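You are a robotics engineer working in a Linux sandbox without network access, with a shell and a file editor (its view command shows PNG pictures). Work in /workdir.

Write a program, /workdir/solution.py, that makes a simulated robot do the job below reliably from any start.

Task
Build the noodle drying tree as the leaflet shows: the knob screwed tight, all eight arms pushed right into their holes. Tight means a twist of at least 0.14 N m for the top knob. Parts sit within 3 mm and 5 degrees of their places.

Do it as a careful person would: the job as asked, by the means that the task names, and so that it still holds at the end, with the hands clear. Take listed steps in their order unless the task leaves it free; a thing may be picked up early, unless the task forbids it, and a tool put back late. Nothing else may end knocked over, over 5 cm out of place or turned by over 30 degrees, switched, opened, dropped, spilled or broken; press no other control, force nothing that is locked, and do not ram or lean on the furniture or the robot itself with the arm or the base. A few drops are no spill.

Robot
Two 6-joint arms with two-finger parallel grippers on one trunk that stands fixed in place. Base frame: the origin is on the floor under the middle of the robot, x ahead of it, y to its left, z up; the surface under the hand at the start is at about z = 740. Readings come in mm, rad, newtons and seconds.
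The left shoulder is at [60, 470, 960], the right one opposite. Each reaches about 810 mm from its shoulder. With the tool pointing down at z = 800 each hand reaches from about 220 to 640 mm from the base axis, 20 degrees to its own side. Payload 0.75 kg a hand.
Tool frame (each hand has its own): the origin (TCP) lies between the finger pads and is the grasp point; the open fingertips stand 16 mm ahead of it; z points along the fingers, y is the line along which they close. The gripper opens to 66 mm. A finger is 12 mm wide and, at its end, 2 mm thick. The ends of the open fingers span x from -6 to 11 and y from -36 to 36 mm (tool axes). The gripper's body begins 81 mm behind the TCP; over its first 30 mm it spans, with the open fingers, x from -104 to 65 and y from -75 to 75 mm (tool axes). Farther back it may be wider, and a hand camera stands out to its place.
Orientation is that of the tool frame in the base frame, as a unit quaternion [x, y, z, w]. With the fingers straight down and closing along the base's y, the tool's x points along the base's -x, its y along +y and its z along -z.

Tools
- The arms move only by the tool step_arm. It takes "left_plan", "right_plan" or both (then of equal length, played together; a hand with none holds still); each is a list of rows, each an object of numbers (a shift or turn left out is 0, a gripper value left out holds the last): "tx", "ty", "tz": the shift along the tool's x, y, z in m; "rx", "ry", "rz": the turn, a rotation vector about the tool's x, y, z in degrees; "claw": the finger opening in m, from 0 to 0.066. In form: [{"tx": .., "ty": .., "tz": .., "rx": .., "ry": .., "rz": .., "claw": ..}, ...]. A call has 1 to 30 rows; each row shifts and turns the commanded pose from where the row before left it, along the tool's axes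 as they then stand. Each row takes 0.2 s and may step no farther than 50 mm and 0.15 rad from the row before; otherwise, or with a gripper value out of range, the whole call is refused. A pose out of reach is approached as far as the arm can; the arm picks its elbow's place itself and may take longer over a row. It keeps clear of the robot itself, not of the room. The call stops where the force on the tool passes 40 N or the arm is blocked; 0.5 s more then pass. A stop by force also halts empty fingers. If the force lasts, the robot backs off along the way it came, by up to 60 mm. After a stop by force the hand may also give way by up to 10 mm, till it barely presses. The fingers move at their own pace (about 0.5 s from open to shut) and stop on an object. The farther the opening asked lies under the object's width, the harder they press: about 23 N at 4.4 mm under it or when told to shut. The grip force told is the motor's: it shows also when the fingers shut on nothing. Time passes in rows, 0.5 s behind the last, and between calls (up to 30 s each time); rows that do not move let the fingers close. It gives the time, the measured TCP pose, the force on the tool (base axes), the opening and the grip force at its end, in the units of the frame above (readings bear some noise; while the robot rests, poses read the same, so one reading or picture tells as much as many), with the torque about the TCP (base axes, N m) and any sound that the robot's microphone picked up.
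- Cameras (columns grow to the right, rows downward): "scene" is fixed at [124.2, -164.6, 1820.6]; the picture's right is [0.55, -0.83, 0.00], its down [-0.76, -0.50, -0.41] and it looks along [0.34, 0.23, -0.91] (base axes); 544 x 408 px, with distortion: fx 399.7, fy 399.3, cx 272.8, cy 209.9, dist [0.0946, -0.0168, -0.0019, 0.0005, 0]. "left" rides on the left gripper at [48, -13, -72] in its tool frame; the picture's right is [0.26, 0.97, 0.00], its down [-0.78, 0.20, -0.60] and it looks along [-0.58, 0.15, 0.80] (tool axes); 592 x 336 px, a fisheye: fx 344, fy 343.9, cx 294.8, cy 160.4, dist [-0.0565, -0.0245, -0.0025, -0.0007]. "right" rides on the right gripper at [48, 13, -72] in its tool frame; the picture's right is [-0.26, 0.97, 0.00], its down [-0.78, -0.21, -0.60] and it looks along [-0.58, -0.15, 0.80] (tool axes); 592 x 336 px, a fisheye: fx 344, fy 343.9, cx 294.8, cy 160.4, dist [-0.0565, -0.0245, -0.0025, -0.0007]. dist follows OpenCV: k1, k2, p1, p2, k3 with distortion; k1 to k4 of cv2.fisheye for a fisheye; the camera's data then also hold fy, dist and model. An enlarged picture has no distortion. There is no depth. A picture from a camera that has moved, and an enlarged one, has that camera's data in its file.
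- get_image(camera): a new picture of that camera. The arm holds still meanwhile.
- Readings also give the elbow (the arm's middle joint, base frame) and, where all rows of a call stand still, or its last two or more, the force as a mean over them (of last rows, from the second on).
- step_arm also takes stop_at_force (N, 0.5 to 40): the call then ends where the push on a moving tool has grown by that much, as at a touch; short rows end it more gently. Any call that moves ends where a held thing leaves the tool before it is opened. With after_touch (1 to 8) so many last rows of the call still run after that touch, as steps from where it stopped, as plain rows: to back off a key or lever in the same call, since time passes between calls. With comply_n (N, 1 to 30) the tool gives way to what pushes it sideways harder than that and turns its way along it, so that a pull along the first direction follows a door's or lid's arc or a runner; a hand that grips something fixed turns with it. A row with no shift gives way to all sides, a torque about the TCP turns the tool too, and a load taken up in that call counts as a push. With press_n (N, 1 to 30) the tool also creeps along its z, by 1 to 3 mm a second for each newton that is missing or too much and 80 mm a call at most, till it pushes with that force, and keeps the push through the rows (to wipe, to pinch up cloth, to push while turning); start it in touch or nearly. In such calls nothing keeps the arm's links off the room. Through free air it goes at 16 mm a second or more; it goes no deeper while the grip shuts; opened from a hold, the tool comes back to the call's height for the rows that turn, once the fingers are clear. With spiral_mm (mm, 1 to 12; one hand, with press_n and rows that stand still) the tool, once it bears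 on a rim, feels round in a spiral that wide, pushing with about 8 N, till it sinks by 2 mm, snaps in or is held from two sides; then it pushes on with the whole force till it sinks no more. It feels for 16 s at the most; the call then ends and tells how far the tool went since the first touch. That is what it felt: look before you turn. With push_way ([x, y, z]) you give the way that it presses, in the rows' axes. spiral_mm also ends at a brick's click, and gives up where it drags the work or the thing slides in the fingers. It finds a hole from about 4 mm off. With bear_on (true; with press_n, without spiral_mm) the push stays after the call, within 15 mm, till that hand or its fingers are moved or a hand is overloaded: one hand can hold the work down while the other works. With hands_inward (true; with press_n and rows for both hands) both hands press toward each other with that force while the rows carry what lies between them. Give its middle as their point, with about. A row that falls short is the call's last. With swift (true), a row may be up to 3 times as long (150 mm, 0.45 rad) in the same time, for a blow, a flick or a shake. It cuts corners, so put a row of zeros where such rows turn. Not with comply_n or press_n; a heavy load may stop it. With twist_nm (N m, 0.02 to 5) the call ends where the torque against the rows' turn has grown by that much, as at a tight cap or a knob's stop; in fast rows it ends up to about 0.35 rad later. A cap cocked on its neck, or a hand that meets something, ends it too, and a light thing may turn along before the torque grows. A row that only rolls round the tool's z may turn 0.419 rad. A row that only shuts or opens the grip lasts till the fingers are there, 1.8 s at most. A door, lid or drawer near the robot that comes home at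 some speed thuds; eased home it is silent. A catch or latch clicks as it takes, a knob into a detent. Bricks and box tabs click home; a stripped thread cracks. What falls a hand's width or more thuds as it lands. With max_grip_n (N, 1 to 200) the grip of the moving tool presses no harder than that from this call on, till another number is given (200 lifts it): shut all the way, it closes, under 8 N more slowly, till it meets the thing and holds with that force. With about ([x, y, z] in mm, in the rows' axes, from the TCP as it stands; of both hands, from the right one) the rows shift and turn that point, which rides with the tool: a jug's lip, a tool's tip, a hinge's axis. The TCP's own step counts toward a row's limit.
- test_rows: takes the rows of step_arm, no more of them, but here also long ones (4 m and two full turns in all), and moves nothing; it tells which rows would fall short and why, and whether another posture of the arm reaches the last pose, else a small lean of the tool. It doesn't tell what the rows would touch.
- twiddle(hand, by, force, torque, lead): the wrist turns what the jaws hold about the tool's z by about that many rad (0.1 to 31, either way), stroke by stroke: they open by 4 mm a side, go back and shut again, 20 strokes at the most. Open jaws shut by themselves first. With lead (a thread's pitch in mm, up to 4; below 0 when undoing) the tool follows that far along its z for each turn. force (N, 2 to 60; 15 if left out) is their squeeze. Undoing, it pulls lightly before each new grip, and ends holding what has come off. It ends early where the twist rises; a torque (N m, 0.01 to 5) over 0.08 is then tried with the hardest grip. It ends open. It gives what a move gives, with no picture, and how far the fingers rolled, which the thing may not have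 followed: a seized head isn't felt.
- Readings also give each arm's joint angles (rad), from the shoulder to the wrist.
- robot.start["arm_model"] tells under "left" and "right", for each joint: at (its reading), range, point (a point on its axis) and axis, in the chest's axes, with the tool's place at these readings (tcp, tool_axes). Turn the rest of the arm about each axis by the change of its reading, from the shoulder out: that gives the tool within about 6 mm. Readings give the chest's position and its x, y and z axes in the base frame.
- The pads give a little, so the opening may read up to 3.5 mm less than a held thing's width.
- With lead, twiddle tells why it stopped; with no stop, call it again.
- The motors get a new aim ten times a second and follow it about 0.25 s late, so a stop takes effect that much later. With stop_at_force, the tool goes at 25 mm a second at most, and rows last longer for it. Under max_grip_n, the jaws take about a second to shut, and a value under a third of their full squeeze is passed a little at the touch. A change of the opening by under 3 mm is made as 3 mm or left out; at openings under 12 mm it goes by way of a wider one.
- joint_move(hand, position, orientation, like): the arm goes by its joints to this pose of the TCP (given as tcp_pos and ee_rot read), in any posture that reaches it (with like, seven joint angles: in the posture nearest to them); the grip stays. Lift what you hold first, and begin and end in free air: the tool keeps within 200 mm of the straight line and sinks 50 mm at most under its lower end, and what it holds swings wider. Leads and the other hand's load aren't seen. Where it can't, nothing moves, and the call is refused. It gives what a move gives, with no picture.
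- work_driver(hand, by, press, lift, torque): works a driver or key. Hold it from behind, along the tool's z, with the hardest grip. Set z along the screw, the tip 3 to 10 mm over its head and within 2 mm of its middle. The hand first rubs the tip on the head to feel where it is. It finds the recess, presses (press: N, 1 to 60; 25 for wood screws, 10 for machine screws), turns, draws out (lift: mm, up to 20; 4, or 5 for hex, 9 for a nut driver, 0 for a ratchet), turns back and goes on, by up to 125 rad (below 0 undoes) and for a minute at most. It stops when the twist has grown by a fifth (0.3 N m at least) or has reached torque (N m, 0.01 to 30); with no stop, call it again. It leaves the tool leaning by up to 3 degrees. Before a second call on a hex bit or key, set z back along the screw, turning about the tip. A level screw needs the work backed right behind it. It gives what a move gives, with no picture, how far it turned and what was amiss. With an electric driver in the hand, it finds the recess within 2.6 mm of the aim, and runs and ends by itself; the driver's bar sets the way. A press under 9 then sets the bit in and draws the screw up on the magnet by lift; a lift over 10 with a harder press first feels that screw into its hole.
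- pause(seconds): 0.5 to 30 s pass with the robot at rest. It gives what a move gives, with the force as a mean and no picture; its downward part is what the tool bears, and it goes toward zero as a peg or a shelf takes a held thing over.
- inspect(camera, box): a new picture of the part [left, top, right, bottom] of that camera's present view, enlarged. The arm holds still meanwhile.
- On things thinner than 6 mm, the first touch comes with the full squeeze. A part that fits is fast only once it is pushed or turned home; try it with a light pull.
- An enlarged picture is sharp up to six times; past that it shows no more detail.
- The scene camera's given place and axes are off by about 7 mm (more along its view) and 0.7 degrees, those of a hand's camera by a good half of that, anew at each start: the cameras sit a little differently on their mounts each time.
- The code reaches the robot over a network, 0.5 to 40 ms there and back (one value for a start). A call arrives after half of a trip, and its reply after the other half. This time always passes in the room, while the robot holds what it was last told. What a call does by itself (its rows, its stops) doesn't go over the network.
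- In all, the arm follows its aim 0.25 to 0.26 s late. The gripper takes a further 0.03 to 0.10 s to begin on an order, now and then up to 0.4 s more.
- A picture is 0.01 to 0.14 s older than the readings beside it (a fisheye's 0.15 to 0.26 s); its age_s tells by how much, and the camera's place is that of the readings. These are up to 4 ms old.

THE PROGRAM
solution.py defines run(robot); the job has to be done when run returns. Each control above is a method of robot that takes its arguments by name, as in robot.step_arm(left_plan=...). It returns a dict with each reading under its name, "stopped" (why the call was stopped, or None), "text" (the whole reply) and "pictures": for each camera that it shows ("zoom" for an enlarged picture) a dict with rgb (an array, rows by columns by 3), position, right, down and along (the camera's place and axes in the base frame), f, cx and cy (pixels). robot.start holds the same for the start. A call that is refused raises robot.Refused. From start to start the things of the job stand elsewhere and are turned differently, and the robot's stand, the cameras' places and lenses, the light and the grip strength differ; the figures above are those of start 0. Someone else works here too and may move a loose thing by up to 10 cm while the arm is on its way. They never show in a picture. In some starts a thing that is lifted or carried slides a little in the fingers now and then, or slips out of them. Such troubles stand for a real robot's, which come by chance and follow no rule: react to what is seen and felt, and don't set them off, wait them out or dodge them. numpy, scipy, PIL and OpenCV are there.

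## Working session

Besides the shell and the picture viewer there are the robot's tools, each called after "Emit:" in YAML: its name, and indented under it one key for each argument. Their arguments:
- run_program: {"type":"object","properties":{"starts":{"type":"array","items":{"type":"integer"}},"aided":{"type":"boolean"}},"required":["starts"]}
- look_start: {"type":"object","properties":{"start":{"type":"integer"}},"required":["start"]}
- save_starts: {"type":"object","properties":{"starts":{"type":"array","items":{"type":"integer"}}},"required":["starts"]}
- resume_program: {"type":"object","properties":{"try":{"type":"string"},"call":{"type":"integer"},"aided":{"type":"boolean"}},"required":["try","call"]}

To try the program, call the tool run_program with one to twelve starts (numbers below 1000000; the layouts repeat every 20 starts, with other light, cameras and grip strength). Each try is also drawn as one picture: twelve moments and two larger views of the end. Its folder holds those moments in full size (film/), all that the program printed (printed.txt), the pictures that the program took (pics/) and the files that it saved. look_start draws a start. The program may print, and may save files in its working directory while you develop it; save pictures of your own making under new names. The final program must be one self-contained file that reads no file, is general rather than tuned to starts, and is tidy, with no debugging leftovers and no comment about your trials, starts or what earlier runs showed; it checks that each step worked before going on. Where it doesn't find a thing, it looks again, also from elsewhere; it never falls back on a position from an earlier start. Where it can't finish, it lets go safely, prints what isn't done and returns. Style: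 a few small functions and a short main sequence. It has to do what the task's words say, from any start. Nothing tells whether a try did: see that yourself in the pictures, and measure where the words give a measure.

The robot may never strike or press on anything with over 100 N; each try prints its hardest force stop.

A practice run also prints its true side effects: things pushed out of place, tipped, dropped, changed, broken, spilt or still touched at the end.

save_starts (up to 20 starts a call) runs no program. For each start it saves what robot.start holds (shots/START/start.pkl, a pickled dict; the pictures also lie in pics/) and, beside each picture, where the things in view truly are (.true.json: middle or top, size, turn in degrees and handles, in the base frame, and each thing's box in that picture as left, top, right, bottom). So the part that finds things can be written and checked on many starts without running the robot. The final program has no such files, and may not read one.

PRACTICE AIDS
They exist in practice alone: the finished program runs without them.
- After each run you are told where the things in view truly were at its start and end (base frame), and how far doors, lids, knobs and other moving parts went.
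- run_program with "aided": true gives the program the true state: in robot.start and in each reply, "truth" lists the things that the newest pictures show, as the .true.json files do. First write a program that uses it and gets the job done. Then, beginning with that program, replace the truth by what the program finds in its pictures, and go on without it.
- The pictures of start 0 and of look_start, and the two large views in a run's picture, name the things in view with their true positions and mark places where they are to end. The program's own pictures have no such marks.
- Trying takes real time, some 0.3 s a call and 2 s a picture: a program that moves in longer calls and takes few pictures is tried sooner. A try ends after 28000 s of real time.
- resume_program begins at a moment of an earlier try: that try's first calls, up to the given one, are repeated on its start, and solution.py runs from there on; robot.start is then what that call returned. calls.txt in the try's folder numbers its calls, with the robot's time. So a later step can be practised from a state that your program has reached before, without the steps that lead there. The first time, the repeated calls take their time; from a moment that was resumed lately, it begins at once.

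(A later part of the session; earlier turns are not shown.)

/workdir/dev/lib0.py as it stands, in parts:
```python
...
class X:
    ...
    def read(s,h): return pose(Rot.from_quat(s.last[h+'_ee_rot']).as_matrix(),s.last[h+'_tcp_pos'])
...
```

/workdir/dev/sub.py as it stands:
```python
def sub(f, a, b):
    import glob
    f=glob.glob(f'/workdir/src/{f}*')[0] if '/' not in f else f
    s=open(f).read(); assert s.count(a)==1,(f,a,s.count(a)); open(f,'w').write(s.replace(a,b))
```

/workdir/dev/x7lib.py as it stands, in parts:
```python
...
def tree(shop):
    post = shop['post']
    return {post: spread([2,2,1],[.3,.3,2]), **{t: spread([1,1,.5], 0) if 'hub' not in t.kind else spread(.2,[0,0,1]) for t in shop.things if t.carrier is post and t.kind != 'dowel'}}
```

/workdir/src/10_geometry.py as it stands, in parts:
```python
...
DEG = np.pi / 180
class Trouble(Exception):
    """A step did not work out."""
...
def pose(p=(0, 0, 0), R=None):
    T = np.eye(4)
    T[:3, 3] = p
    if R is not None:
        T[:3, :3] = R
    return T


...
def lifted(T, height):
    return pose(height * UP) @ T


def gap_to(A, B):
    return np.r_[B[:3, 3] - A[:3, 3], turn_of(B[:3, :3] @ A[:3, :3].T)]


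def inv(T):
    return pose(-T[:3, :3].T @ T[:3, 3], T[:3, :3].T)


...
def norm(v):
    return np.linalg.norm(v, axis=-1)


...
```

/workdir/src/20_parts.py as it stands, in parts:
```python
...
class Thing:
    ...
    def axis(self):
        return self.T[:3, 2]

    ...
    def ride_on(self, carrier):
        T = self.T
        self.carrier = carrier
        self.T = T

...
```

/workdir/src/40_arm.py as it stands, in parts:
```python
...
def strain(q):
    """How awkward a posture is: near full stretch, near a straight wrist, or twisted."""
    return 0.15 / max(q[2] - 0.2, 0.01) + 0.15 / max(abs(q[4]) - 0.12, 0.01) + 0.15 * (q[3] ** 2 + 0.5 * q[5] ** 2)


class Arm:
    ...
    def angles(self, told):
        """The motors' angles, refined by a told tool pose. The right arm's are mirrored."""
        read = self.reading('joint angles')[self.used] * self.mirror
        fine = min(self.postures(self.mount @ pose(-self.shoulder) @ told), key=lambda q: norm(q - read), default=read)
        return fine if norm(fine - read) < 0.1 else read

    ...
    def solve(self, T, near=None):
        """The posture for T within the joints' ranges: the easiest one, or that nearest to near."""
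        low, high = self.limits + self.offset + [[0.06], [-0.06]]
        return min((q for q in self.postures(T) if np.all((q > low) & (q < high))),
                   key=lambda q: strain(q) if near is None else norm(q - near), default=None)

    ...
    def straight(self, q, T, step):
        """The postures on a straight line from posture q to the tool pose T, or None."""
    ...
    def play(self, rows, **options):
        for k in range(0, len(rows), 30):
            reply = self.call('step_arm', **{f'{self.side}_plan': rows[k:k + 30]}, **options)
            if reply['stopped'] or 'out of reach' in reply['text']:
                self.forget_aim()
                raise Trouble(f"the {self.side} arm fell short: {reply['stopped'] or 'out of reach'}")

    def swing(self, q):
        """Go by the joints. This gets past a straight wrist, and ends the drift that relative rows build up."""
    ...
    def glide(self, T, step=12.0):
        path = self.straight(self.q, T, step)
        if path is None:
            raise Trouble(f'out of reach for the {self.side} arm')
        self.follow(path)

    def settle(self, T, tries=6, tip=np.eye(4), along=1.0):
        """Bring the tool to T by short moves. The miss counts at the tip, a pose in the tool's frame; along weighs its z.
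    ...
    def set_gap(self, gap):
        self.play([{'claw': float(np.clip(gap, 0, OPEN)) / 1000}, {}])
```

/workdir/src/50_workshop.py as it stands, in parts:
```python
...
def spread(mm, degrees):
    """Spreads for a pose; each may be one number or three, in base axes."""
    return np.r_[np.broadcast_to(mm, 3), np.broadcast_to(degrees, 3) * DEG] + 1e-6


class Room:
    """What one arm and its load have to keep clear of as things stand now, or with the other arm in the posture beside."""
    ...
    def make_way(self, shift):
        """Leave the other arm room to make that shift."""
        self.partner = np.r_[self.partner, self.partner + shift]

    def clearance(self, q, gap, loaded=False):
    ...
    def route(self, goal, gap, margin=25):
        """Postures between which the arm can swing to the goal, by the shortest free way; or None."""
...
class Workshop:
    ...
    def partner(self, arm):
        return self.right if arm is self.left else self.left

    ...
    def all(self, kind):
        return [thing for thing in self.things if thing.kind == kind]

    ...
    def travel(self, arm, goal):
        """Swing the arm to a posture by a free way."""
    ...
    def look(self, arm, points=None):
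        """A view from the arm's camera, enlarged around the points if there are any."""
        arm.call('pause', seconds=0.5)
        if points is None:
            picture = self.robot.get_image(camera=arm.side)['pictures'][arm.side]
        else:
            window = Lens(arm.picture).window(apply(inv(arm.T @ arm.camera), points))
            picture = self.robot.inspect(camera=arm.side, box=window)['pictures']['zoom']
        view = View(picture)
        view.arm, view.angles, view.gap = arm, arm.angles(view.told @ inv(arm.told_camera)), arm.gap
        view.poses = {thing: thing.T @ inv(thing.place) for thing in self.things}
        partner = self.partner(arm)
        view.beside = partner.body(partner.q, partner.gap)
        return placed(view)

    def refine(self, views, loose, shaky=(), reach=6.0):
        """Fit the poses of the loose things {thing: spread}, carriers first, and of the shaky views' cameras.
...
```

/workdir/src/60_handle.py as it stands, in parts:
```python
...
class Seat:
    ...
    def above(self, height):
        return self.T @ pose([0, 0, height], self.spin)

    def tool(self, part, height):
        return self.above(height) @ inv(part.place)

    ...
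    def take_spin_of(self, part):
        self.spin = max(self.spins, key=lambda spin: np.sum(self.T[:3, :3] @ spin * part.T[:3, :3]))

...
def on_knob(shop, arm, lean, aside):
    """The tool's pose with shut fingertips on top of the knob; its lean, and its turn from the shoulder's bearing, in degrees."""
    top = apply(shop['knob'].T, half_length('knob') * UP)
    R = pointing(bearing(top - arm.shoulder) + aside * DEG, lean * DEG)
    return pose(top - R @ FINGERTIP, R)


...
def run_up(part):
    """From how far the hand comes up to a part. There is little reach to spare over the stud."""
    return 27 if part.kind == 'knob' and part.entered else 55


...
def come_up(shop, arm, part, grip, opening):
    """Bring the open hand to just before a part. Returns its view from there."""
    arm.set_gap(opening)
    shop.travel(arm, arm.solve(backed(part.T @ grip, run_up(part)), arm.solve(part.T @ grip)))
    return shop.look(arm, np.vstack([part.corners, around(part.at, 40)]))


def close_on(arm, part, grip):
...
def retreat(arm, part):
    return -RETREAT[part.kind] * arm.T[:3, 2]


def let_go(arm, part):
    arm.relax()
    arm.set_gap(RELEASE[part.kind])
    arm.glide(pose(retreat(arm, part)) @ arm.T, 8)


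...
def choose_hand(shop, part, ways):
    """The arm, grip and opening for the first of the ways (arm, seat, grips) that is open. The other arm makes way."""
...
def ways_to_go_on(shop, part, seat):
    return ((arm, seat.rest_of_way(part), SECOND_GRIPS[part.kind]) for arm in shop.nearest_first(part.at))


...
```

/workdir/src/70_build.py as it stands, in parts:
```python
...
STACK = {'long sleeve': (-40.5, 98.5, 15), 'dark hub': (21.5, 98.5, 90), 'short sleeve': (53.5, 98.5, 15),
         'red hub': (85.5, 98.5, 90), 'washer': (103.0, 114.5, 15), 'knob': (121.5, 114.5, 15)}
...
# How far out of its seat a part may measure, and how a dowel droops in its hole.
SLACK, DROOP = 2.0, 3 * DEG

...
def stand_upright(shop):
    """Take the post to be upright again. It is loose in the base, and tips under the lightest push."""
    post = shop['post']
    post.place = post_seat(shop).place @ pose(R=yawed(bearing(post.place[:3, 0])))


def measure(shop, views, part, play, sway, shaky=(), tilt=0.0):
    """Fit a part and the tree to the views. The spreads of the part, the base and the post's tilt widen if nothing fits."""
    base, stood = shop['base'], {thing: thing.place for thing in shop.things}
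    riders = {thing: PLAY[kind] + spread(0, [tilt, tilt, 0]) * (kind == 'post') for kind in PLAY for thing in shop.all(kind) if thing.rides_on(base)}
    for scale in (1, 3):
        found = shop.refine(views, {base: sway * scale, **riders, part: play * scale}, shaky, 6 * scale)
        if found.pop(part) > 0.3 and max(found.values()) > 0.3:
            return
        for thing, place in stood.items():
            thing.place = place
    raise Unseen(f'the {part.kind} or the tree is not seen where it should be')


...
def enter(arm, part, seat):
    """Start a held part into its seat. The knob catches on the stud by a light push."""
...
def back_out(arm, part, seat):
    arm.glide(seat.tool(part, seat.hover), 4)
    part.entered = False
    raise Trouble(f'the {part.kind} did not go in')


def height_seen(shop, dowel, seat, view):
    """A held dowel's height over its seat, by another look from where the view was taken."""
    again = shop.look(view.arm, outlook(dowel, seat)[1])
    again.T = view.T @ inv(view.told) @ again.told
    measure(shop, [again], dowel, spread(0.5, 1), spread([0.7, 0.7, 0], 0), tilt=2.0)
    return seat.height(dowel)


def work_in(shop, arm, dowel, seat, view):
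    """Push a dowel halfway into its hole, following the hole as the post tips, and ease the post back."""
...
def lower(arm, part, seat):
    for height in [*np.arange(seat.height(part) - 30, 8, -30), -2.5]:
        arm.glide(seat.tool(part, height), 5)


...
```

```bash
cd /workdir; sed -n '/^def height_seen/,/^def push_home/p' bak/src7/70_build.py; for s in 22 26 28 29 30; do echo "== $s"; grep -E "  height|take dowel" runs/050_start$s/log.txt | sed -E 's/^\[[^]]*\] //; s/TRUE h ([-0-9.]+) dz ([-0-9.]+).*/T\1 dz\2/; s/take dowel (.).* lean ([0-9]+) h ([-0-9]+).*/\n\1 L\2 h\3:/; s/  height //; s/off //; s/tilt /t/' | tr -s ' ' | tr '\n' '|' | sed 's/||/\n/g' | cut -c1-260 | head -14; echo; done
```

```text
def height_seen(shop, dowel, seat, view):
    """A held dowel's height over its seat, by another look from where the view was taken."""
    again = shop.look(view.arm, outlook(dowel, seat)[1])
    again.T = view.T @ inv(view.told) @ again.told
    measure(shop, [again], dowel, spread(0.5, 1), spread([0.7, 0.7, 0], 0), tilt=2.0)
    return seat.height(dowel)


def push_in(shop, arm, dowel, seat, view):
    """Push a dowel to the bottom of its hole, following the hole as the post tips, and ease the post back."""
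    height = seat.height(dowel)
    for k in range(7):
        arm.glide(seat.tool(dowel, max(height - (5 if height > seat.entry - 5 else 9), -2 - k / 2)), 1.5)
        height = height_seen(shop, dowel, seat, view)
        if height < 0.7 or (k > 1 and height > seat.entry - 4):
            break
    stand_upright(shop)
    if height > seat.entry - 8:
        back_out(arm, dowel, seat)
    if seat.height(dowel) < height - 3:
        arm.glide(seat.tool(dowel, height - 1.5), 1.5)


def lower(arm, part, seat):
    for height in [*np.arange(seat.height(part) - 30, 8, -30), -2.5]:
        arm.glide(seat.tool(part, height), 5)


def regrip(shop, arm, knob):
    """Roll back with open fingers and take the knob again where it is seen: the post is loose, and leans."""
    knob.ride_on(None)
    arm.set_gap(WIDTHS['knob'] + 16)
    arm.roll(STROKE)
    if not confirm(shop, [shop.look(arm)], knob, 0.25, 8):
        raise Trouble('the knob is not seen between the fingers')
    arm.settle(pose(knob.at + KNOB_GRIP * UP, arm.T[:3, :3]))
    arm.relax()
    arm.set_gap(0)
    knob.ride_on(arm)
    if not holds(arm, knob):
        raise Trouble('the knob is no longer between the fingers')


def tighten(arm, knob):
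    """Turn on in small steps. Returns whether the twist got high enough."""
    for _ in range(12):
        if arm.roll(arm.command[5] - 0.04) or not holds(arm, knob):
            break
        if abs(arm.call('pause', seconds=0.5)[f'{arm.side}_moment'][2]) > TIGHT:
            return True
    return False


def screw_down(shop, arm, knob):
    """Turn the knob stroke by stroke till it resists, then tighten it."""
    for _ in range(14):
        arm.relax()
        start = arm.q[5]
        resists = arm.roll(-STROKE, 0.25, twist_nm=0.08)
        knob.T = lifted(knob.T, -THREAD_PITCH * (start - arm.q[5]) / (2 * np.pi))
        if resists and holds(arm, knob) and tighten(arm, knob):
            arm.roll(arm.command[5] + 0.05, 0.03)
            return
        regrip(shop, arm, knob)
    knob.entered = False
    raise Trouble('the knob does not get tight')


def seat_part(shop, arm, part, seat):
    """Put a held part in its seat and let go, or else pass it on. A knob held aslant is only started on the stud."""
    if not seat.engages(part) and not carry(shop, arm, part, seat):
        return hand_over(shop, arm, part, seat) if part.kind == 'dowel' else put_down(shop, arm, part, stopovers(shop, arm, seat))
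    seat.take_spin_of(part)
    view = sight(shop, arm, part, seat)
    if not part.entered or seat.height(part) > seat.entry + 1:
        enter(arm, part, seat)
    if part.kind == 'dowel':
        push_in(shop, arm, part, seat, view)
    shop.park(view.arm)
    if part.kind == 'knob' and part.axis @ arm.T[:3, 2] < -0.95:
        screw_down(shop, arm, part)
        seat.fastened = True
    elif part.kind not in ('knob', 'dowel'):
        lower(arm, part, seat)
    part.ride_on(seat.anchor)
    let_go(arm, part)


def see_on_post(shop, arm, part, seat):
    """Measure a part of the stack. It may have stayed where the hand left it, or slid on."""
    poses = [seat.above(height) for height in np.arange(0, max(seat.height(part), 0) + 5, 5)]
    points = np.vstack([apply(T, part.shape.corners) for T in poses])
    shop.watch(arm, [points.mean(0)], 0, 20, 200 + 0.6 * np.ptp(points[:, 2]), [part, seat.anchor, *shop.all('post')])
    view = shop.look(arm, np.vstack([points, around(apply(poses[0], -half_length(part.kind) * UP), 60)]))
    likeliest(shop, [view], part, poses, spread(2, [0.5, 0.5, 2]))
    part.T = min(poses, key=lambda T: norm(T[:3, 3] - part.at))
    measure(shop, [view], part, spread([0.4, 0.4, 3], [0, 0, 2]), spread([2, 2, 0], [0, 0, 1]), [view])
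    part.T = seat.above(seat.height(part) * (seat.height(part) > SLACK))


def see_in_hub(shop, arm, dowel, seat):
    """Measure a dowel in its hole, where it droops: first its line, then where on that line it ends."""
    stand_upright(shop)
    foot, views = seat.above(0) @ dowel.pivot, []
    dowel.T = nudged(foot, np.r_[0, 0, 0, DROOP * np.cross(UP, foot[:3, 2])]) @ inv(dowel.pivot)
    ends = apply(dowel.T, [[0, 0, -40], [0, 0, 75]])
    for azimuth, dip in (0, 70), (20, 30):
        shop.watch(arm, ends, azimuth, dip, 290, [dowel], views)
        views.append(shop.look(arm, np.vstack([around(ends[1], 25), around(seat.anchor.at, 45)])))
    measure(shop, views, dowel, spread(0.5, [2, 2, 3]), spread([2, 2, 0.5], [0, 0, 1]), views, 0.5)
    dowel.shape = DOWEL_END
    likeliest(shop, views, dowel, [backed(dowel.T, -height) for height in range(-2, 13, 2)], spread(1, 0), 3)
    dowel.shape = SHAPES['dowel']


def is_seated(shop, part, seat):
    """Look at a part that has been let go in its seat."""
    arm, base = shop.nearest_first(part.at)[0], shop['base']
    part.ride_on(seat.anchor)
    base.T = lifted(base.T, TABLE + half_length('base') - base.at[2])
    shop.park(shop.partner(arm))
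    try:
        (see_in_hub if part.kind == 'dowel' else see_on_post)(shop, arm, part, seat)
    except Unseen:
        shop.lose(part)
        raise
    seated = seat.fastened and seat.height(part) < SLACK
    part.ride_on(seat.anchor if seated else None)
    return seated


def give_up_grip(shop, part, seat):
    """Leave a held part in its seat if it has gone in some way, else on the table."""
    arm = part.carrier
    if not part.entered or part.kind == 'dowel' and seat.height(part) > 8:
        if part.entered:
            arm.glide(seat.tool(part, seat.hover), 4)
        return set_aside(shop, part)
    part.ride_on(seat.anchor)
    let_go(arm, part)


def mount(shop, seat):
    """Take the next step toward having a part in the seat. Returns whether it is there."""
    part = next((t for t in shop.all(seat.kind) if isinstance(t.carrier, Arm) or seat.engages(t)), None)
    if part is None:
        fetch(shop, find(shop, seat.kind), seat)
    elif isinstance(part.carrier, Arm):
        part.attempts += 1
        if part.attempts > 3:
            give_up_grip(shop, part, seat)
        else:
            seat_part(shop, part.carrier, part, seat)
    elif is_seated(shop, part, seat):
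        return True
    else:
        fetch(shop, part, seat)
    return False


# ---------------------------------------------------------------- the job

def work_spot(shop):
    """Where the base should stand for a hand to reach down on the knob, and the parts that are in its way there."""
    base, boards = shop['base'], [thing for thing in shop.things if 'board' in thing.kind]
    parts = [thing for thing in shop.things if thing.kind in STACK]
    shifts = np.array([(0, 0, 0)] + [(x, y, 0) for x in range(-280, 100, 10) for y in range(-280, 281, 10)])
    rim = apply(base.T, frame(150, 150, 0).outline(UP, 15)[0])
    left, right = (level_span(base.at + shifts, arm.shoulder) for arm in (shop.left, shop.right))
    reach, near = np.minimum(left, right + 10), base.at[0] + shifts[:, 0]
    overhang = (shop.table_edge + 8 - rim[:, 0].min() - shifts[:, 0]).clip(0)
    cost = reach.clip(490) + 3 * (reach - 525).clip(0) + 0.3 * np.maximum(left, right) + 2 * (left - 630).clip(0) + 1.5 * overhang
    cost += 3 * (max(335, shop.table_edge + 75) - near).clip(0) + 30 - shop.room_at(rim + shifts[:, None], parts, 99).min(1).clip(0, 30)
    free, best = shop.room_at(rim + shifts[:, None], boards, 45).min(1), (cost[0] - 20, shifts[0], [])
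    for k in np.argsort(cost):
        way = rim + np.linspace(0, shifts[k], 15)[:, None]
        if cost[k] < best[0] and free[k] > 8 and shop.room_at(way, boards, 45).min() > min(free[0] - 1, 8):
            blocking = [part for part in parts if part.shape.distance(apply(inv(part.T), way[1:].reshape(-1, 3) * [1, 1, 0] + part.at * UP)) < 6]
            best = min(best, (cost[k] + 50 * len(blocking), shifts[k], blocking), key=lambda option: option[0])
    return best[1:]


def move_tree(shop):
    """Take the next step toward having the base at the work spot. Returns whether it stands there."""
    locate_base(shop)
    shift, blocking = work_spot(shop)
    if part := shop.load(shop.left) or shop.load(shop.right) or (blocking and locate(shop, blocking[0])):
        set_aside(shop, part, [Thing('base', pose(share * shift) @ shop['base'].T) for share in (0.5, 1)])
    elif shift.any() and not blocking:
        drag(shop, shift)
    return not shift.any()


def drag(shop, shift):
    """Drag the base by the post. The arm gives under the load, so a second pull makes up for what is missing."""
    base, post, level = shop['base'], shop['post'], np.array([1, 1, 0, 0, 0, 0])
    place, seat = post.place, Seat('post', None, pose(shift) @ post.T, 0, 0, 360)
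    try:
        arm = pick(shop, post, ((arm, seat, DRAGGING_GRIPS) for arm in shop.nearest_first(seat.T[:3, 3])), lift=0)
    finally:
        post.carrier, post.place = base, place
    start, goal = arm.T, pose(shift) @ arm.T
    try:
        arm.glide(goal, 6)
        arm.glide(nudged(goal, gap_to(arm.T, goal) * level), 3)
    finally:
        base.T = nudged(base.T, gap_to(start, arm.T) * level)
        let_go(arm, post)


def recover(shop, seat=None):
    """After trouble: note what has left a hand, and see whether the base has moved."""
    for arm in shop.left, shop.right:
        part = shop.load(arm)
        if part and not holds(arm, part):
            if seat and seat.engages(part) and seat.height(part) < seat.entry:
                part.ride_on(seat.anchor)
                part.T = part.T if part.kind in ('knob', 'dowel') else seat.above(0)
            else:
                shop.lose(part)
            let_go(arm, part)
    if shop.all('base') and not any(part.entered for part in shop.things if isinstance(part.carrier, Arm)):
        locate_base(shop)


def persist(shop, step, *seat, tries=16):
    """Repeat a step till it reports that it is done. Returns whether it did so at once."""
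    for k in range(tries):
        try:
            if step(shop, *seat):
                return k == 0
        except Trouble as trouble:
            print(f'Trying again: {trouble}.')
            with suppress(Trouble):
                recover(shop, *seat)
    raise Hopeless('it did not work out in many tries')


def build(shop):
    """Build the tree in the leaflet's order, naming each step as it is done."""
    persist(shop, survey, tries=3)
    persist(shop, mount, post_seat(shop))
    yield 'post'
    persist(shop, move_tree)
    for kind in STACK:
        persist(shop, mount, stack_seat(shop, kind))
        yield kind
    seats = [seat for hub in FIRST_HOLE for seat in dowel_seats(shop, hub)]
    for seat in seats:
        persist(shop, mount, seat)
        yield 'arm'
    for _ in range(4):
        if all([persist(shop, mount, seat) for seat in reversed(seats)]):
            yield 'last check of the arms'
            return
    raise Hopeless('the arms keep creeping out of their holes')


def clear_hands(shop):
    for arm in shop.left, shop.right:
        with suppress(Trouble):
            if part := shop.load(arm):
                set_aside(shop, part)
        with suppress(Trouble):
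            shop.park(arm)


def run(robot):
    shop, to_do = Workshop(robot), ['post', *STACK, *['arm'] * 8, 'last check of the arms']
    try:
        for step in build(shop):
            to_do.remove(step)
    except Hopeless as reason:
        print(f'Stopped: {reason}. Not done: {", ".join(to_do)}.')
    clear_hands(shop)
== 22
|r L75 h26:| fit take dowel 0.93 d [-0.13 -0.92 -0.04] [ 0. 0. -0.08]|9.1 [0.05 0.5 ] t[-0.18 0.09] T9.4 dz1.0|0.7 [0.28 0.16] t[-0.15 0.1 ] T0.9 dz0.0
r L55 h28:| fit take dowel 0.91 d [-1.42 -0.36 0.11] [0.01 0.08 0.14]
l L60 h27:| fit take dowel 0.85 d [-0.06 -0.6 -0.04] [-0.02 -0. 0.12]|9.5 [0.94 0.28] t[-0.13 0.05] T9.8 dz-1.0|2.8 [1.62 0.36] t[-0.31 -0.52] T2.2 dz0.0|-0.0 [2.01 0.33] t[-0.25 -1.58] T-0.1 dz1.0
r L60 h20:| fit take dowel 0.92 d [-1.12 -0.28 0.07] [0. 0.04 0.1 ]|13.0 [0.39 0.22] t[0.41 0.62] T11.9 dz0.0|11.0 [ 0.81 -0.97] t[0.92 1.29] T10.6 dz1.0|2.4 [-1.03 -0. ] t[0.54 0.7 ] T0.8 dz2.0|0.2 [ 1.74 -0.15] t[1.59 2.11] T-0.6 dz1.0
r L60 h7:| fit take dowel 0.92 d [-0.58 -0.91 -0.08] [ 0. 0.02 -0.09]|16.8 [ 2.04 -2.32] t[ 1.7 -0.9] T15.6 dz1.0|11.5 [-1.44 -1.21] t[ 1.27 -0.62] T9.8 dz3.0|2.7 [-1.16 -0.78] t[ 1.03 -0.56] T2.2 dz3.0|0.1 [ 0.37 -0.61] t[ 1.59 -0.8 ] T-1.0 dz2.0
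r L90 h24:| fit take dowel 0.93 d [ 0.33 -0.84 0. ] [-0. -0.01 0.02]|17.3 [1.92 0.38] t[-1.23 -0.71] T16.5 dz0.0|8.5 [-1.7 0.14] t[ 0.07 -0.05] T8.0 dz2.0|0.5 [-0.33 0.01] t[ 0.15 -0.06] T-0.6 dz0.0
r L60 h7:| fit take dowel 0.92 d [-0.24 -0.92 -0.06] [ 0. 0.01 -0.09]|16.2 [3.07 0.35] t[-0.67 2.15] T16.4 dz-1.0|5.1 [-3.18 0.46] t[0.21 0.31] T4.8 dz3.0|-1.0 [0.8 0.36] t[-0.09 1.03] T0.3 dz0.0
r L60 h7:| fit take dowel 0.92 d [-0.47 -0.89 -0.07] [ 0. 0.01 -0.06]|15.5 [ 1.14 -0.3 ] t[ 0.66 -1.04] T13.3 dz1.0|6.7 [-1.65 0.18] t[ 0.07 -0.09] T5.3 dz2.0|0.3 [0.64 0.28] t[ 0.61 -0.65] T-0.6 dz1.0
r L60 h7:| fit take dowel 0.92 d [-0.25 -0.45 -0.06] [ 0. 0. -0.1]|11.3 [-1.07 -0.16] t[ 0.32 -0.1 ] T10.3 dz0.0|3.7 [-1.03 -0.11] t[ 0.34 -0.07] T2.7 dz0.0|-0.3 [ 0.54 -0.63] t[1.02 0.44] T0.1 dz0.0|

== 26
|l L60 h29:| fit take dowel 0.92 d [0.89 0.98 0. ] [ 0. -0.01 -0.23]|11.7 [0.23 1.7 ] t[-0.27 0.04] T12.3 dz0.0|6.2 [ 1.21 -0.19] t[-1.51 -0.77] T5.6 dz1.0|-0.4 [0.24 0.18] t[-1.8 -0.57] T-0.7 dz2.0
r L60 h20:| fit take dowel 0.64 d [ 3.74 -0.84 0.61] [ 0.04 -0.23 0.06]|11.8 [ 0.81 -0.92] t[ 0.33 -0.06] T11.3 dz-1.0|2.4 [ 1.05 -0.45] t[0.61 0.18] T2.1 dz-1.0|-0.1 [ 1.58 -0.37] t[0.8 1.21] T-0.7 dz0.0
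r L70 h26:| fit take dowel 0.79 d [ 2.87 -0.64 0.37] [ 0.02 -0.14 0.07]
l L60 h50:| fit take dowel 0.60 d [ 0.69 -2.63 0.19] [0.21 0. 0.26]|9.6 [-0.2 0.99] t[ 0.31 -0.04] T8.8 dz0.0|0.9 [0.7 0.41] t[ 1.24 -0.88] T-0.1 dz1.0|0.2 [ 1.15 -0.35] t[ 1.94 -1.63] T-0.1 dz2.0
r L75 h17:| fit take dowel 0.90 d [-0.61 -0.29 -0.12] [-0.01 0.03 -0.02]|11.8 [-0.09 -0.32] t[ 0.67 -0.22] T11.6 dz1.0|2.1 [ 0.02 -0.22] t[ 0.55 -0.15] T1.2 dz0.0|-0.1 [ 0.89 -0.44] t[1.46 0.47] T0.2 dz1.0
r L75 h26:| fit take dowel 0.92 d [ 0.13 -0.31 -0.06] [ 0. -0. -0.02]|14.1 [1.06 0.45] t[-0.56 0.12] T13.3 dz-1.0|14.0 [ 1.93 -0.58] t[-1.38 0.73] T13.3 dz-1.0|3.6 [-2.22 -0.42] t[-0. 0.12] T2.6 dz2.0|-0.1 [0.48 0.08] t[-0.56 0.72] T-1.0 dz0.0
r L70 h26:| fit take dowel 0.92 d [ 0.7 -0.25 0.07] [ 0.01 -0.03 0.06]
l L60 h50:| fit take dowel 0.67 d [ 1.05 1.82 -0. ] [0.01 0. 0.02]|10.6 [-1.65 0.65] t[-0.29 -0.21] T10.2 dz2.0|1.9 [-1.19 -0.3 ] t[-0.35 -0.27] T1.7 dz1.0|-0.1 [-0.05 0.28] t[-0.28 -0.77] T-1.0 dz1.0
r L75 h17:| fit take dowel 0.92 d [ 0.74 -0.17 0.11] [ 0. -0.03 0.09]|17.5 [1.98 0.71] t[1.17 1.33] T16.9 dz0.0|8.4 [-2.16 -0.8 ] t[0.61 0.15] T8.0 dz2.0|-0.1 [-0.32 -0.17] t[0.94 0.31] T-1.0 dz1.0
r L75 h6:| fit take dowel 0.94 d [ 0.07 -0.26 -0.01] [ 0. -0. -0.04]|18.6 [3.55 0.19] t[ 2.05 -1.1 ] T17.4 dz0.0|18.2 [1.05 1.43] t[ 2.4 -1.24] T16.6 dz3.0|17.6 [0.25 2.39] t[ 2.45 -1.2 ] T16.6 dz4.0|14.3 [ 0.46 -0.02] t[ 1. -0.42] T13.3 dz1.0|11.2 [ 0.38 -0.1

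== 28
|r L90 h24:| fit take dowel 0.94 d [-0.16 -0.61 0.03] [-0. -0. 0.08]|11.5 [ 1.05 -0.71] t[-0.12 -0.04] T11.0 dz0.0|3.3 [ 0.89 -1.69] t[-0.1 -0.02] T3.0 dz0.0|0.8 [ 2.14 -0.41] t[-1.44 0.09] T0.0 dz0.0|0.7 [ 1.38 -0.51] t[-2.11 -0.08] T0.0 dz2.0|0.8 [ 0.99 -0.9
r L90 h24:| fit take dowel 0.94 d [ 0.01 -0.5 0.02] [-0. -0.01 0.06]|18.4 [5.13 1.52] t[-0.4 -2.39] T18.0 dz-1.0|19.0 [1.68 0.92] t[-1.14 -3.37] T18.0 dz3.0|18.6 [-2.26 3.26] t[-1.58 -3.36] T17.0 dz7.0|12.6 [0.51 0.06] t[-0.13 -0.34] T12.0 dz1.0|3.8 [0.5 0.34]
r L75 h17:| fit take dowel 0.92 d [ 0.86 -0.38 0.12] [-0. -0.03 0.04]|12.7 [-0.75 -0.65] t[0.24 0.12] T12.0 dz0.0|4.5 [-0.89 -1.11] t[0.32 0.19] T4.0 dz0.0|-0.1 [-0.39 -0.03] t[0.56 1.11] T0.0 dz1.0
r L75 h17:| fit take dowel 0.93 d [ 0.63 -0.48 0.12] [-0. -0.02 0.01]|3.5 [-0.28 0.56] t[1.36 0.5 ] T5.1 dz3.0|-1.8 [-0.31 -0.52] t[1.45 1.12] T0.2 dz3.0
r L70 h27:| fit take dowel 0.93 d [-0.14 -1. 0.01] [-0. -0.02 0.13]
l L60 h50:| fit take dowel 0.90 d [ 0.52 2.81 -0.07] [-0.07 0. -0.4 ]|17.4 [ 2.53 -0.91] t[-1.17 -0.93] T17.2 dz0.0|16.6 [1.6 0.35] t[-1.73 -1.56] T16.4 dz2.0|7.7 [-0.91 1.43] t[-0.8 -1.48] T1.5 dz3.0|-0.1 [-0.42 -0.14] t[-1.04 -1.58] T-1.3 dz3.0
r L75 h26:| fit take dowel 0.92 d [-0.11 -0.48 0.07] [-0. -0.01 0.02]|15.8 [3.15 1.49] t[-1.59 1.08] T15.7 dz0.0|4.6 [-1.13 -0.49] t[-0.36 0.09] T5.1 dz1.0|-0.7 [ 0.94 -0.42] t[-0.73 0.57] T-0.5 dz0.0
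r L60 h7:| fit take dowel 0.89 d [ 0.06 -1.34 0.1 ] [-0. -0.02 0.14]|16.1 [ 0.97 -1.41] t[ 0.74 -0.71] T15.8 dz1.0|11.0 [-0.63 -0.37] t[ 0.49 -0.67] T9.4 dz2.0|1.5 [-1.33 -1.35] t[ 0.6 -0.13] T0.8 dz2.0|0.6 [0.85 0.05] t[ 1.24 -0.79] T-0.6 dz1.0
r L75 h17:| fit take dowel 0.77 d [ 2.64 -0.7 0.36] [-0.01 -0.12 0.04]|10.2 [-0.37 -1.26] t[0.29 0.18] T9.3 dz0.0|0.1 [0.14 0.37] t[0.25 0.2 ] T-0.7 dz0.0|

== 29
|r L90 h24:| fit take dowel 0.94 d [ 0.93 -1.26 0.05] [ 0. -0.03 0.11]|17.1 [ 2.53 -0.78] t[-1.15 -0.51] T17.2 dz0.0|9.1 [-0.9 -0.09] t[0.13 0.06] T9.2 dz1.0|0.3 [ 0.34 -0.22] t[ 0.09 -0.04] T-0.3 dz0.0
r L60 h20:| fit take dowel 0.93 d [-0.86 -1.61 0.05] [-0. 0.05 0.48]|10.9 [ 0. -0.1] t[0.59 0.04] T9.8 dz-1.0|2.0 [0.27 0.19] t[ 0.6 -0.01] T0.6 dz-1.0|0.4 [1. 0.44] t[0.44 1.03] T-0.4 dz0.0
r L90 h24:| fit take dowel 0.94 d [ 0.69 -0.56 0.02] [ 0. -0.02 0.1 ]|19.3 [4.53 1.23] t[ 0.64 -2.4 ] T17.6 dz-1.0|10.7 [-2.42 -0.12] t[ 0.28 -0.63] T9.8 dz4.0|1.7 [0.14 0.38] t[ 0.68 -0.91] T0.6 dz2.0|1.0 [1.01 0.36] t[ 0.97 -1.87] T-1.0 dz3.0|1.4 [ 0.26 -0.1
l L60 h35:| fit take dowel 0.73 d [ 0.19 -0.21 0.03] [ 0.1 0.03 -0.17]|0.6 [1.62 0.95] t[ 0.74 -1.67] T-0.4 dz1.0
r L60 h7:| fit take dowel 0.94 d [ 0.16 -1.25 -0.03] [-0. 0.01 -0.04]|11.8 [-0.89 -0.46] t[ 0.44 -0.09] T11.7 dz1.0|3.2 [-0.17 0.61] t[0.36 0.04] T3.2 dz0.0|-0.3 [ 0.46 -0.43] t[0.98 0.27] T-0.3 dz1.0
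r L60 h7:| fit take dowel 0.93 d [ 0.59 -0.87 -0.04] [-0. 0. 0.02]|13.4 [-0.29 -0.54] t[-0. 0.04] T13.0 dz0.0|7.3 [0.14 0.77] t[ 0.23 -0.1 ] T7.2 dz-1.0|-0.3 [-0.36 0.04] t[ 0.11 -0.03] T-0.0 dz0.0
r L55 h28:| fit take dowel 0.91 d [-0.91 -1.09 0.12] [-0. 0.1 0.36]
l L60 h27:| fit take dowel 0.81 d [-0.57 -1.41 -0.09] [-0.03 0. -0.18]|9.6 [-0.06 -0.05] t[-0.02 0.22] T9.4 dz0.0|0.5 [-0.67 0.01] t[-0.02 0.21] T0.9 dz0.0
r L60 h20:| fit take dowel 0.90 d [-2.15 -1.03 0.27] [-0.01 0.12 0.26]|10.5 [-0.19 -0.22] t[0.18 0.13] T8.8 dz0.0|1.1 [-0.53 0.03] t[0.21 0.11] T-0.1 dz1.0|0.1 [ 0.78 -0.23] t[0.74 1.24] T-1.0 dz1.0
r L75 h26:| fit take dowel 0.94 d [ 0.74 -0.84 0.03] [ 0. -0.02 0. ]|18.3 [ 3.62 -0.12] t[ 1.66 -1.14] T17.0 dz0.0|8.1 [-0.46 -0.15] t[ 0.37 -0.4 ] T7.1 dz2.0|1.3 [2.46 1.21] t[ 1.24 -0.63] T-0.1 dz0.0|0.6 [1.47 0.88] t[ 2. -1.1] T-0.1 dz2.0
l L60 h42:| fit take dowel 0.88 d [-2.07 -0.54 0.05] [ 0.01 -0.01 -0.08]|-0.2 [ 2.62 -0.04] t[0.03 0.1 ] T-0.0 dz-2.0
r L60 h42:| fit take dowel 0.86 d [-0.84 -1.35 -0.05] [-0. -0.01 0.12]|2.9 [0.68 1.21] t[-0.91 0.2 ] T2.2 dz0.0|-0.1 [ 0.23 -0.24] t[-1.22 0.49] T-0.9 dz1.0
r L60 h42:| fit take dowel 0.84 d [-0.23 -0.83 -0.03] [-0. -0.01 0.09]|0.4 [-0.89 1.84] t[0.27 0.09] T2.1 dz0.0
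r L60 h42:| fit take dowel 0.82 d [-0.23 -0.47 -0.05] [-0. -0.01 -0.14]|1.8 [2.04 0.88] t[-0.6 -0.14] T1.7 dz-1.0|0.0 [2.01 0.11] t[-0.98 0.16] T0.9 dz0.0|

== 30
|l L60 h46:| fit take dowel 0.92 d [ 0.03 -0.19 -0.07] [ 0. -0.02 -0.02]
r L55 h31:| fit take dowel 0.92 d [-0.6 -0.14 0.04] [ 0. -0.01 0. ]
l L60 h27:| fit take dowel 0.86 d [-0.31 0.08 -0.08] [-0.03 -0. 0.15]|10.7 [-0.35 0.26] t[-0.07 -0.18] T10.5 dz0.0|3.3 [-0.5 -0.09] t[ 0.06 -0.14] T2.5 dz0.0|-0.3 [0.69 0.27] t[-0.51 -1.02] T-0.2 dz1.0
r L75 h17:| fit take dowel 0.93 d [ 0.02 -0.46 -0.01] [ 0. -0. -0.]|9.9 [ 0.67 -0.25] t[ 0.01 -0.1 ] T9.7 dz-1.0|1.5 [ 0.9 -0.4] t[ 0.04 -0.03] T1.9 dz-1.0|0.5 [-0.51 -0.68] t[-0.59 1.39] T1.1 dz2.0
r L75 h26:| fit take dowel 0.92 d [-0.29 0.21 -0.05] [-0. 0.01 -0.06]|15.2 [0.2 0.16] t[ 0.61 -0.69] T13.0 dz2.0|9.1 [-0.75 1.74] t[ 0.18 -0.12] T7.4 dz2.0|1.0 [ 0.92 -0.06] t[ 0.52 -0.24] T-0.2 dz0.0|1.4 [1.69 0.45] t[ 1.68 -1. ] T-0.3 dz2.0|1.4 [0.06 0.4 ] t
r L75 h17:| fit take dowel 0.92 d [ 0.01 -0.17 -0.01] [-0. 0. 0.01]|14.0 [3.8 1.76] t[1.08 1.48] T10.8 dz-1.0|6.1 [-1.08 0.72] t[0.28 0.27] T6.6 dz2.0|-0.7 [2.29 0.74] t[0.71 1.2 ] T-0.4 dz0.0
r L90 h24:| fit take dowel 0.91 d [-0.44 -0.03 -0.08] [-0. 0.01 -0.03]|15.9 [ 2.08 -1.67] t[-1.76 0.47] T15.5 dz0.0|5.8 [-1.65 -0.07] t[-0.09 0.13] T5.1 dz1.0|-0.9 [1.08 0.76] t[-1.1 0.21] T-0.8 dz0.0
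r L55 h20:| fit take dowel 0.88 d [ 0.07 -1.39 -0.14] [-0. 0.03 -0.04]
l L60 h27:| fit take dowel 0.83 d [-0.25 -0.23 -0.08] [-0.03 -0. -0.24]|9.6 [-1.38 0.3 ] t[-0.01 0.19] T9.2 dz0.0|0.8 [-1.29 0.72] t[0.07 0.12] T1.2 dz0.0|-0.5 [ 0.39 -0.28] t[ 0.34 -0.67] T-0.8 dz0.0
r L60 h20:| fit take dowel 0.90 d [ 0.06 -1.14 -0.1 ] [-0. 0.02 -0.02]|10.4 [0.37 0.87] t[-0.14 0.13] T10.1 dz0.0|1.5 [-0.32 0.73] t[-0.19 0.14] T1.1 dz1.0|-0.2 [1.9 0.37] t[0.24 1.41] T0.2 dz0.0
r L75 h26:| fit take dowel 0.90 d [-0.63 -0.11 -0.09] [-0. 0.01 0.01]|14.5 [1.19 0.18] t[1.15 0.14] T14.1 dz1.0|3.9 [-1.07 -0.19] t[ 0.04 -0.08] T3.1 dz1.0|0.6 [1.54 0.3 ] t[ 1.15 -0.2 ] T0.1 dz0.0
l L75 h26:| fit take dowel 0.84 d [ 0.4 -1.32 0.12] [-0. -0. -0.36]|-0.5 [ 0.52 -0.28] t[-0.62 0.57] T-0.9 dz0.0
r L60 h35:| fit take dowel 0.84 d [-0.72 -0.68 0.12] [-0.06 0. -0.11]|0.9 [0.75 0.48] t[0.03 0.84] T-0.8 dz0.0|1.0 [0.83 0.27] t[-0.03 1.89] T0.2 dz2.0|1.0 [ 0.76 -0.05] t[0.23 2.79] T-0.8 dz3.0|0.9 [0.33 0.49] t[0.36 3.34] T-0.8 dz4.0|0.9 [0.62 0.37] t[0.57 3
l L60 h42:| fit take dowel 0.87 d [-0.55 -0.73 0. ] [-0.02 0. -0.04]|-0.3 [-0.32 -0.38] t[ 0.3 -0.01] T0.3 dz0.0
```

```bash
cd /workdir; cat dev/sub.py; cat > /tmp/ed.py <<'EOF'
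import sys, re
sys.path.insert(0,'dev'); from sub import sub
s = open('src/70_build.py').read()
a = s.index('def height_seen'); b = s.index('def lower(')
new = '''def height_seen(shop, dowel, seat, view):
    """A held dowel's height over its seat, by another look from where the view was taken."""
    again = shop.look(view.arm, view.points)
    again.T = view.T @ inv(view.told) @ again.told
    measure(shop, [again], dowel, spread(0.5, 1), spread([0.7, 0.7, 0], 0), tilt=2.0, least=0)
    return seat.height(dowel)


def pressing_pose(shop, arm, dowel, shifts):
    """The easiest free pose for shut fingertips on the knob, while the other hand makes these shifts, and a posture over it."""
    room, options = Room(shop, arm), []
    for shift in shifts:
        room.make_way(shift)
    for lean, aside in itertools.product(range(25, 76, 10), range(-90, 91, 15)):
        T = pose(-2 * dowel.axis) @ on_knob(shop, arm, lean, aside)
        high = arm.solve(lifted(T, 25))
        if high is not None and arm.straight(high, lifted(T, -30), 14):
            options.append((strain(high) + abs(lean - 35) / 60 + abs(aside) / 90, T, high))
    for _, T, high in sorted(options, key=lambda option: option[0]):
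        if room.clearance(high, 0) > 8 and room.clearance(arm.solve(lifted(T, 6), high), 0) > 2 and room.route(high, 0, 12):
            return T, high
    raise Trouble(f'the {arm.side} hand cannot reach the knob')


@contextmanager
def steadying(shop, arm, dowel, shifts):
    """Keep a finger pressed on the knob, and give its hand's view of the tree.

    The post and the red hub are loose: left free, they rock the arms out of their holes.
    """
    T, high = pressing_pose(shop, arm, dowel, shifts)
    arm.set_gap(0)
    shop.travel(arm, high)
    try:
        arm.settle(lifted(T, 20), 2)
        arm.glide(lifted(T, 6), 3)
        arm.settle(lifted(T, 2), 2)
        arm.play([{}] * 8, press_n=5, push_way=(-arm.T[2, :3]).tolist(), bear_on=True)
        view = shop.look(arm)
        found = shop.refine([view], {shop[kind]: spread(0, 0) for kind in ('base', *STACK)}, [view])
        if abs(gap_to(T, arm.T)[2]) > 6 or max(found.values()) < 0.3:
            raise Trouble('the finger does not rest on the knob')
        yield view
    finally:
        arm.swing(arm.q)
        arm.glide(lifted(arm.T, 25), 3)


def push_in(shop, arm, dowel, seat, view):
    """Push a held dowel toward the bottom of its hole, following the hole as the post tips. Returns the height that is left."""
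    height = height_seen(shop, dowel, seat, view)
    for _ in range(7):
        tip = norm(shop['post'].axis[:2])
        if height < 1 or tip > MOST_TIP:
            break
        arm.glide(seat.tool(dowel, max(height - (9 if height < seat.entry - 5 else 3.5), -2.5)), 1.5)
        height = height_seen(shop, dowel, seat, view)
    stand_upright(shop)
    return height


def insert(shop, arm, dowel, seat, view):
    """Put a held dowel in its hole, ease the post back and let go."""
    for _ in range(3):
        enter(arm, dowel, seat)
        height = push_in(shop, arm, dowel, seat, view)
        if height < 3:
            break
        arm.glide(seat.tool(dowel, height + 5), 1.5)
    else:
        back_out(arm, dowel, seat)
    if seat.height(dowel) < height - 2.5:
        arm.glide(seat.tool(dowel, height - 1), 1.5)
    dowel.ride_on(seat.anchor)
    dowel.T = seat.above(0)
    let_go(arm, dowel)


def push_home(shop, dowel, seat):
    """Take a dowel that stands out of its hole, and push it in."""
    arm, grip, opening = choose_hand(shop, dowel, ways_to_go_on(shop, dowel, seat))
    dowel.ride_on(shop['base'])
    view = come_up(shop, arm, dowel, grip, opening)
    if shop.refine([view], {shop['base']: spread([3, 3, 2], 0), dowel: spread(0.5, 1)}, reach=8)[dowel] < 0.3:
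        raise Trouble('the dowel is no longer where it was')
    with steadying(shop, shop.partner(arm), dowel, [run_up(dowel) * arm.T[:3, 2], -(seat.height(dowel) + 4) * dowel.axis]) as view:
        close_on(arm, dowel, grip)
        seat.take_spin_of(dowel)
        insert(shop, arm, dowel, seat, view)


'''
open('src/70_build.py','w').write(s[:a] + new + s[b:])
sub('70', '''    enter(arm, part, seat)
    if part.kind == 'dowel':
        work_in(shop, arm, part, seat, view)
        with steadying(shop, view.arm, [-(seat.height(part) + 4) * part.axis, retreat(arm, part)]):
            return push_in(arm, part, seat)
''', '''    if part.kind == 'dowel':
        if sum(dowel.carrier is shop['red hub'] for dowel in shop.all('dowel')) < 2:
            return insert(shop, arm, part, seat, view)
        with steadying(shop, view.arm, part, [-(seat.height(part) + 4) * part.axis, retreat(arm, part)]) as view:
            return insert(shop, arm, part, seat, view)
    enter(arm, part, seat)
''')
sub('70', 'shaky=(), tilt=0.0):', 'shaky=(), tilt=0.0, least=0.3):')
sub('70', 'found.pop(part) > 0.3 and', 'found.pop(part) >= least and')
sub('70', 'SLACK, DROOP = 2.0, 3 * DEG', 'SLACK, DROOP, MOST_TIP = 2.0, 3 * DEG, 1.6 * DEG')
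sub('50', "view.arm, view.angles, view.gap = arm, arm.angles(view.told @ inv(arm.told_camera)), arm.gap", "view.arm, view.points, view.angles, view.gap = arm, points, arm.angles(view.told @ inv(arm.told_camera)), arm.gap")
EOF
python3 /tmp/ed.py; cat /tmp/res.py; cat /tmp/x.py; cat src/30_vision.py | sed -n 1,189p | grep -n "def \|class "
```

```text
def sub(f, a, b):
    import glob
    f=glob.glob(f'/workdir/src/{f}*')[0] if '/' not in f else f
    s=open(f).read(); assert s.count(a)==1,(f,a,s.count(a)); open(f,'w').write(s.replace(a,b))

RESUME = ('050_start28', 16)
STOP_AFTER = 30

def film(shop, arm, n, tag, dt=0.0):
    hub = shop['red hub']
    window = Lens(arm.picture).window(apply(inv(arm.T @ arm.camera), around(hub.at + 8 * UP, 45)))
    frames = []
    for k in range(n):
        r = shop.robot.inspect(camera=arm.side, box=window)
        frames.append((r.get('time_s'), r['pictures']['zoom'], r.get('truth')))
        time.sleep(dt)
    with open(f'film_{tag}.pkl', 'wb') as f: pickle.dump(frames, f)
    burst(shop, 1, 0, tag)
def build(shop):
    seat = dowel_seats(shop, 'red hub')[-1]
    shop.step_no = shop.skip
    mount(shop, seat)
    arm, eye = shop.right, shop.left
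    part = shop.load(arm)
    carry(shop, arm, part, seat); seat.take_spin_of(part)
    sight(shop, arm, part, seat)
    shop.watch(eye, [shop['red hub'].at + 12 * UP], 0, 0, 170, [t for t in shop.things if t.kind != 'dowel'])
    eye.call('pause', seconds=1)
    print('eye', (eye.T @ eye.camera)[:3, 3], shop['red hub'].at)
    film(shop, eye, 3, 'rest')
    enter(arm, part, seat)
    film(shop, eye, 6, 'entered')
    arm.glide(seat.tool(part, 8), 1.5)
    film(shop, eye, 6, 'half')
    arm.glide(seat.tool(part, -3), 1.5)
    film(shop, eye, 6, 'pushed')
    arm.relax()
    arm.play([{'claw': 0.036}])
    film(shop, eye, 50, 'open')
    raise Hopeless('enough')
    yield
_build = build
def run(robot):
    try: list(_build(Workshop(robot)))
    except (Trouble, Hopeless) as t: print('Stopped', t)
10:class Lens:
11:    def __init__(self, picture):
19:    def pixels(self, points):
28:    def shows(self, pixels, margin=3):
31:    def window(self, points):
40:class View(Lens):
43:    def __init__(self, picture, T=None, screens=()):
49:    def lab(self):
53:    def shrunk(self, factor, hidden=()):
61:    def pixels_of(self, points):
65:    def clear(self):
76:    def outline(self, shape, M, others=(), step=4.0):
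91:    def edges_near(self, pixels, normals, reach):
108:class Plan:
111:    def __init__(self, views, low, high, z, grain, hidden=()):
131:    def tint(self, more, less):
136:    def rises(self, values):
142:    def scores(self, edges, points, ways):
151:def fit(pairs, model, spread, reaches, x=None):
```

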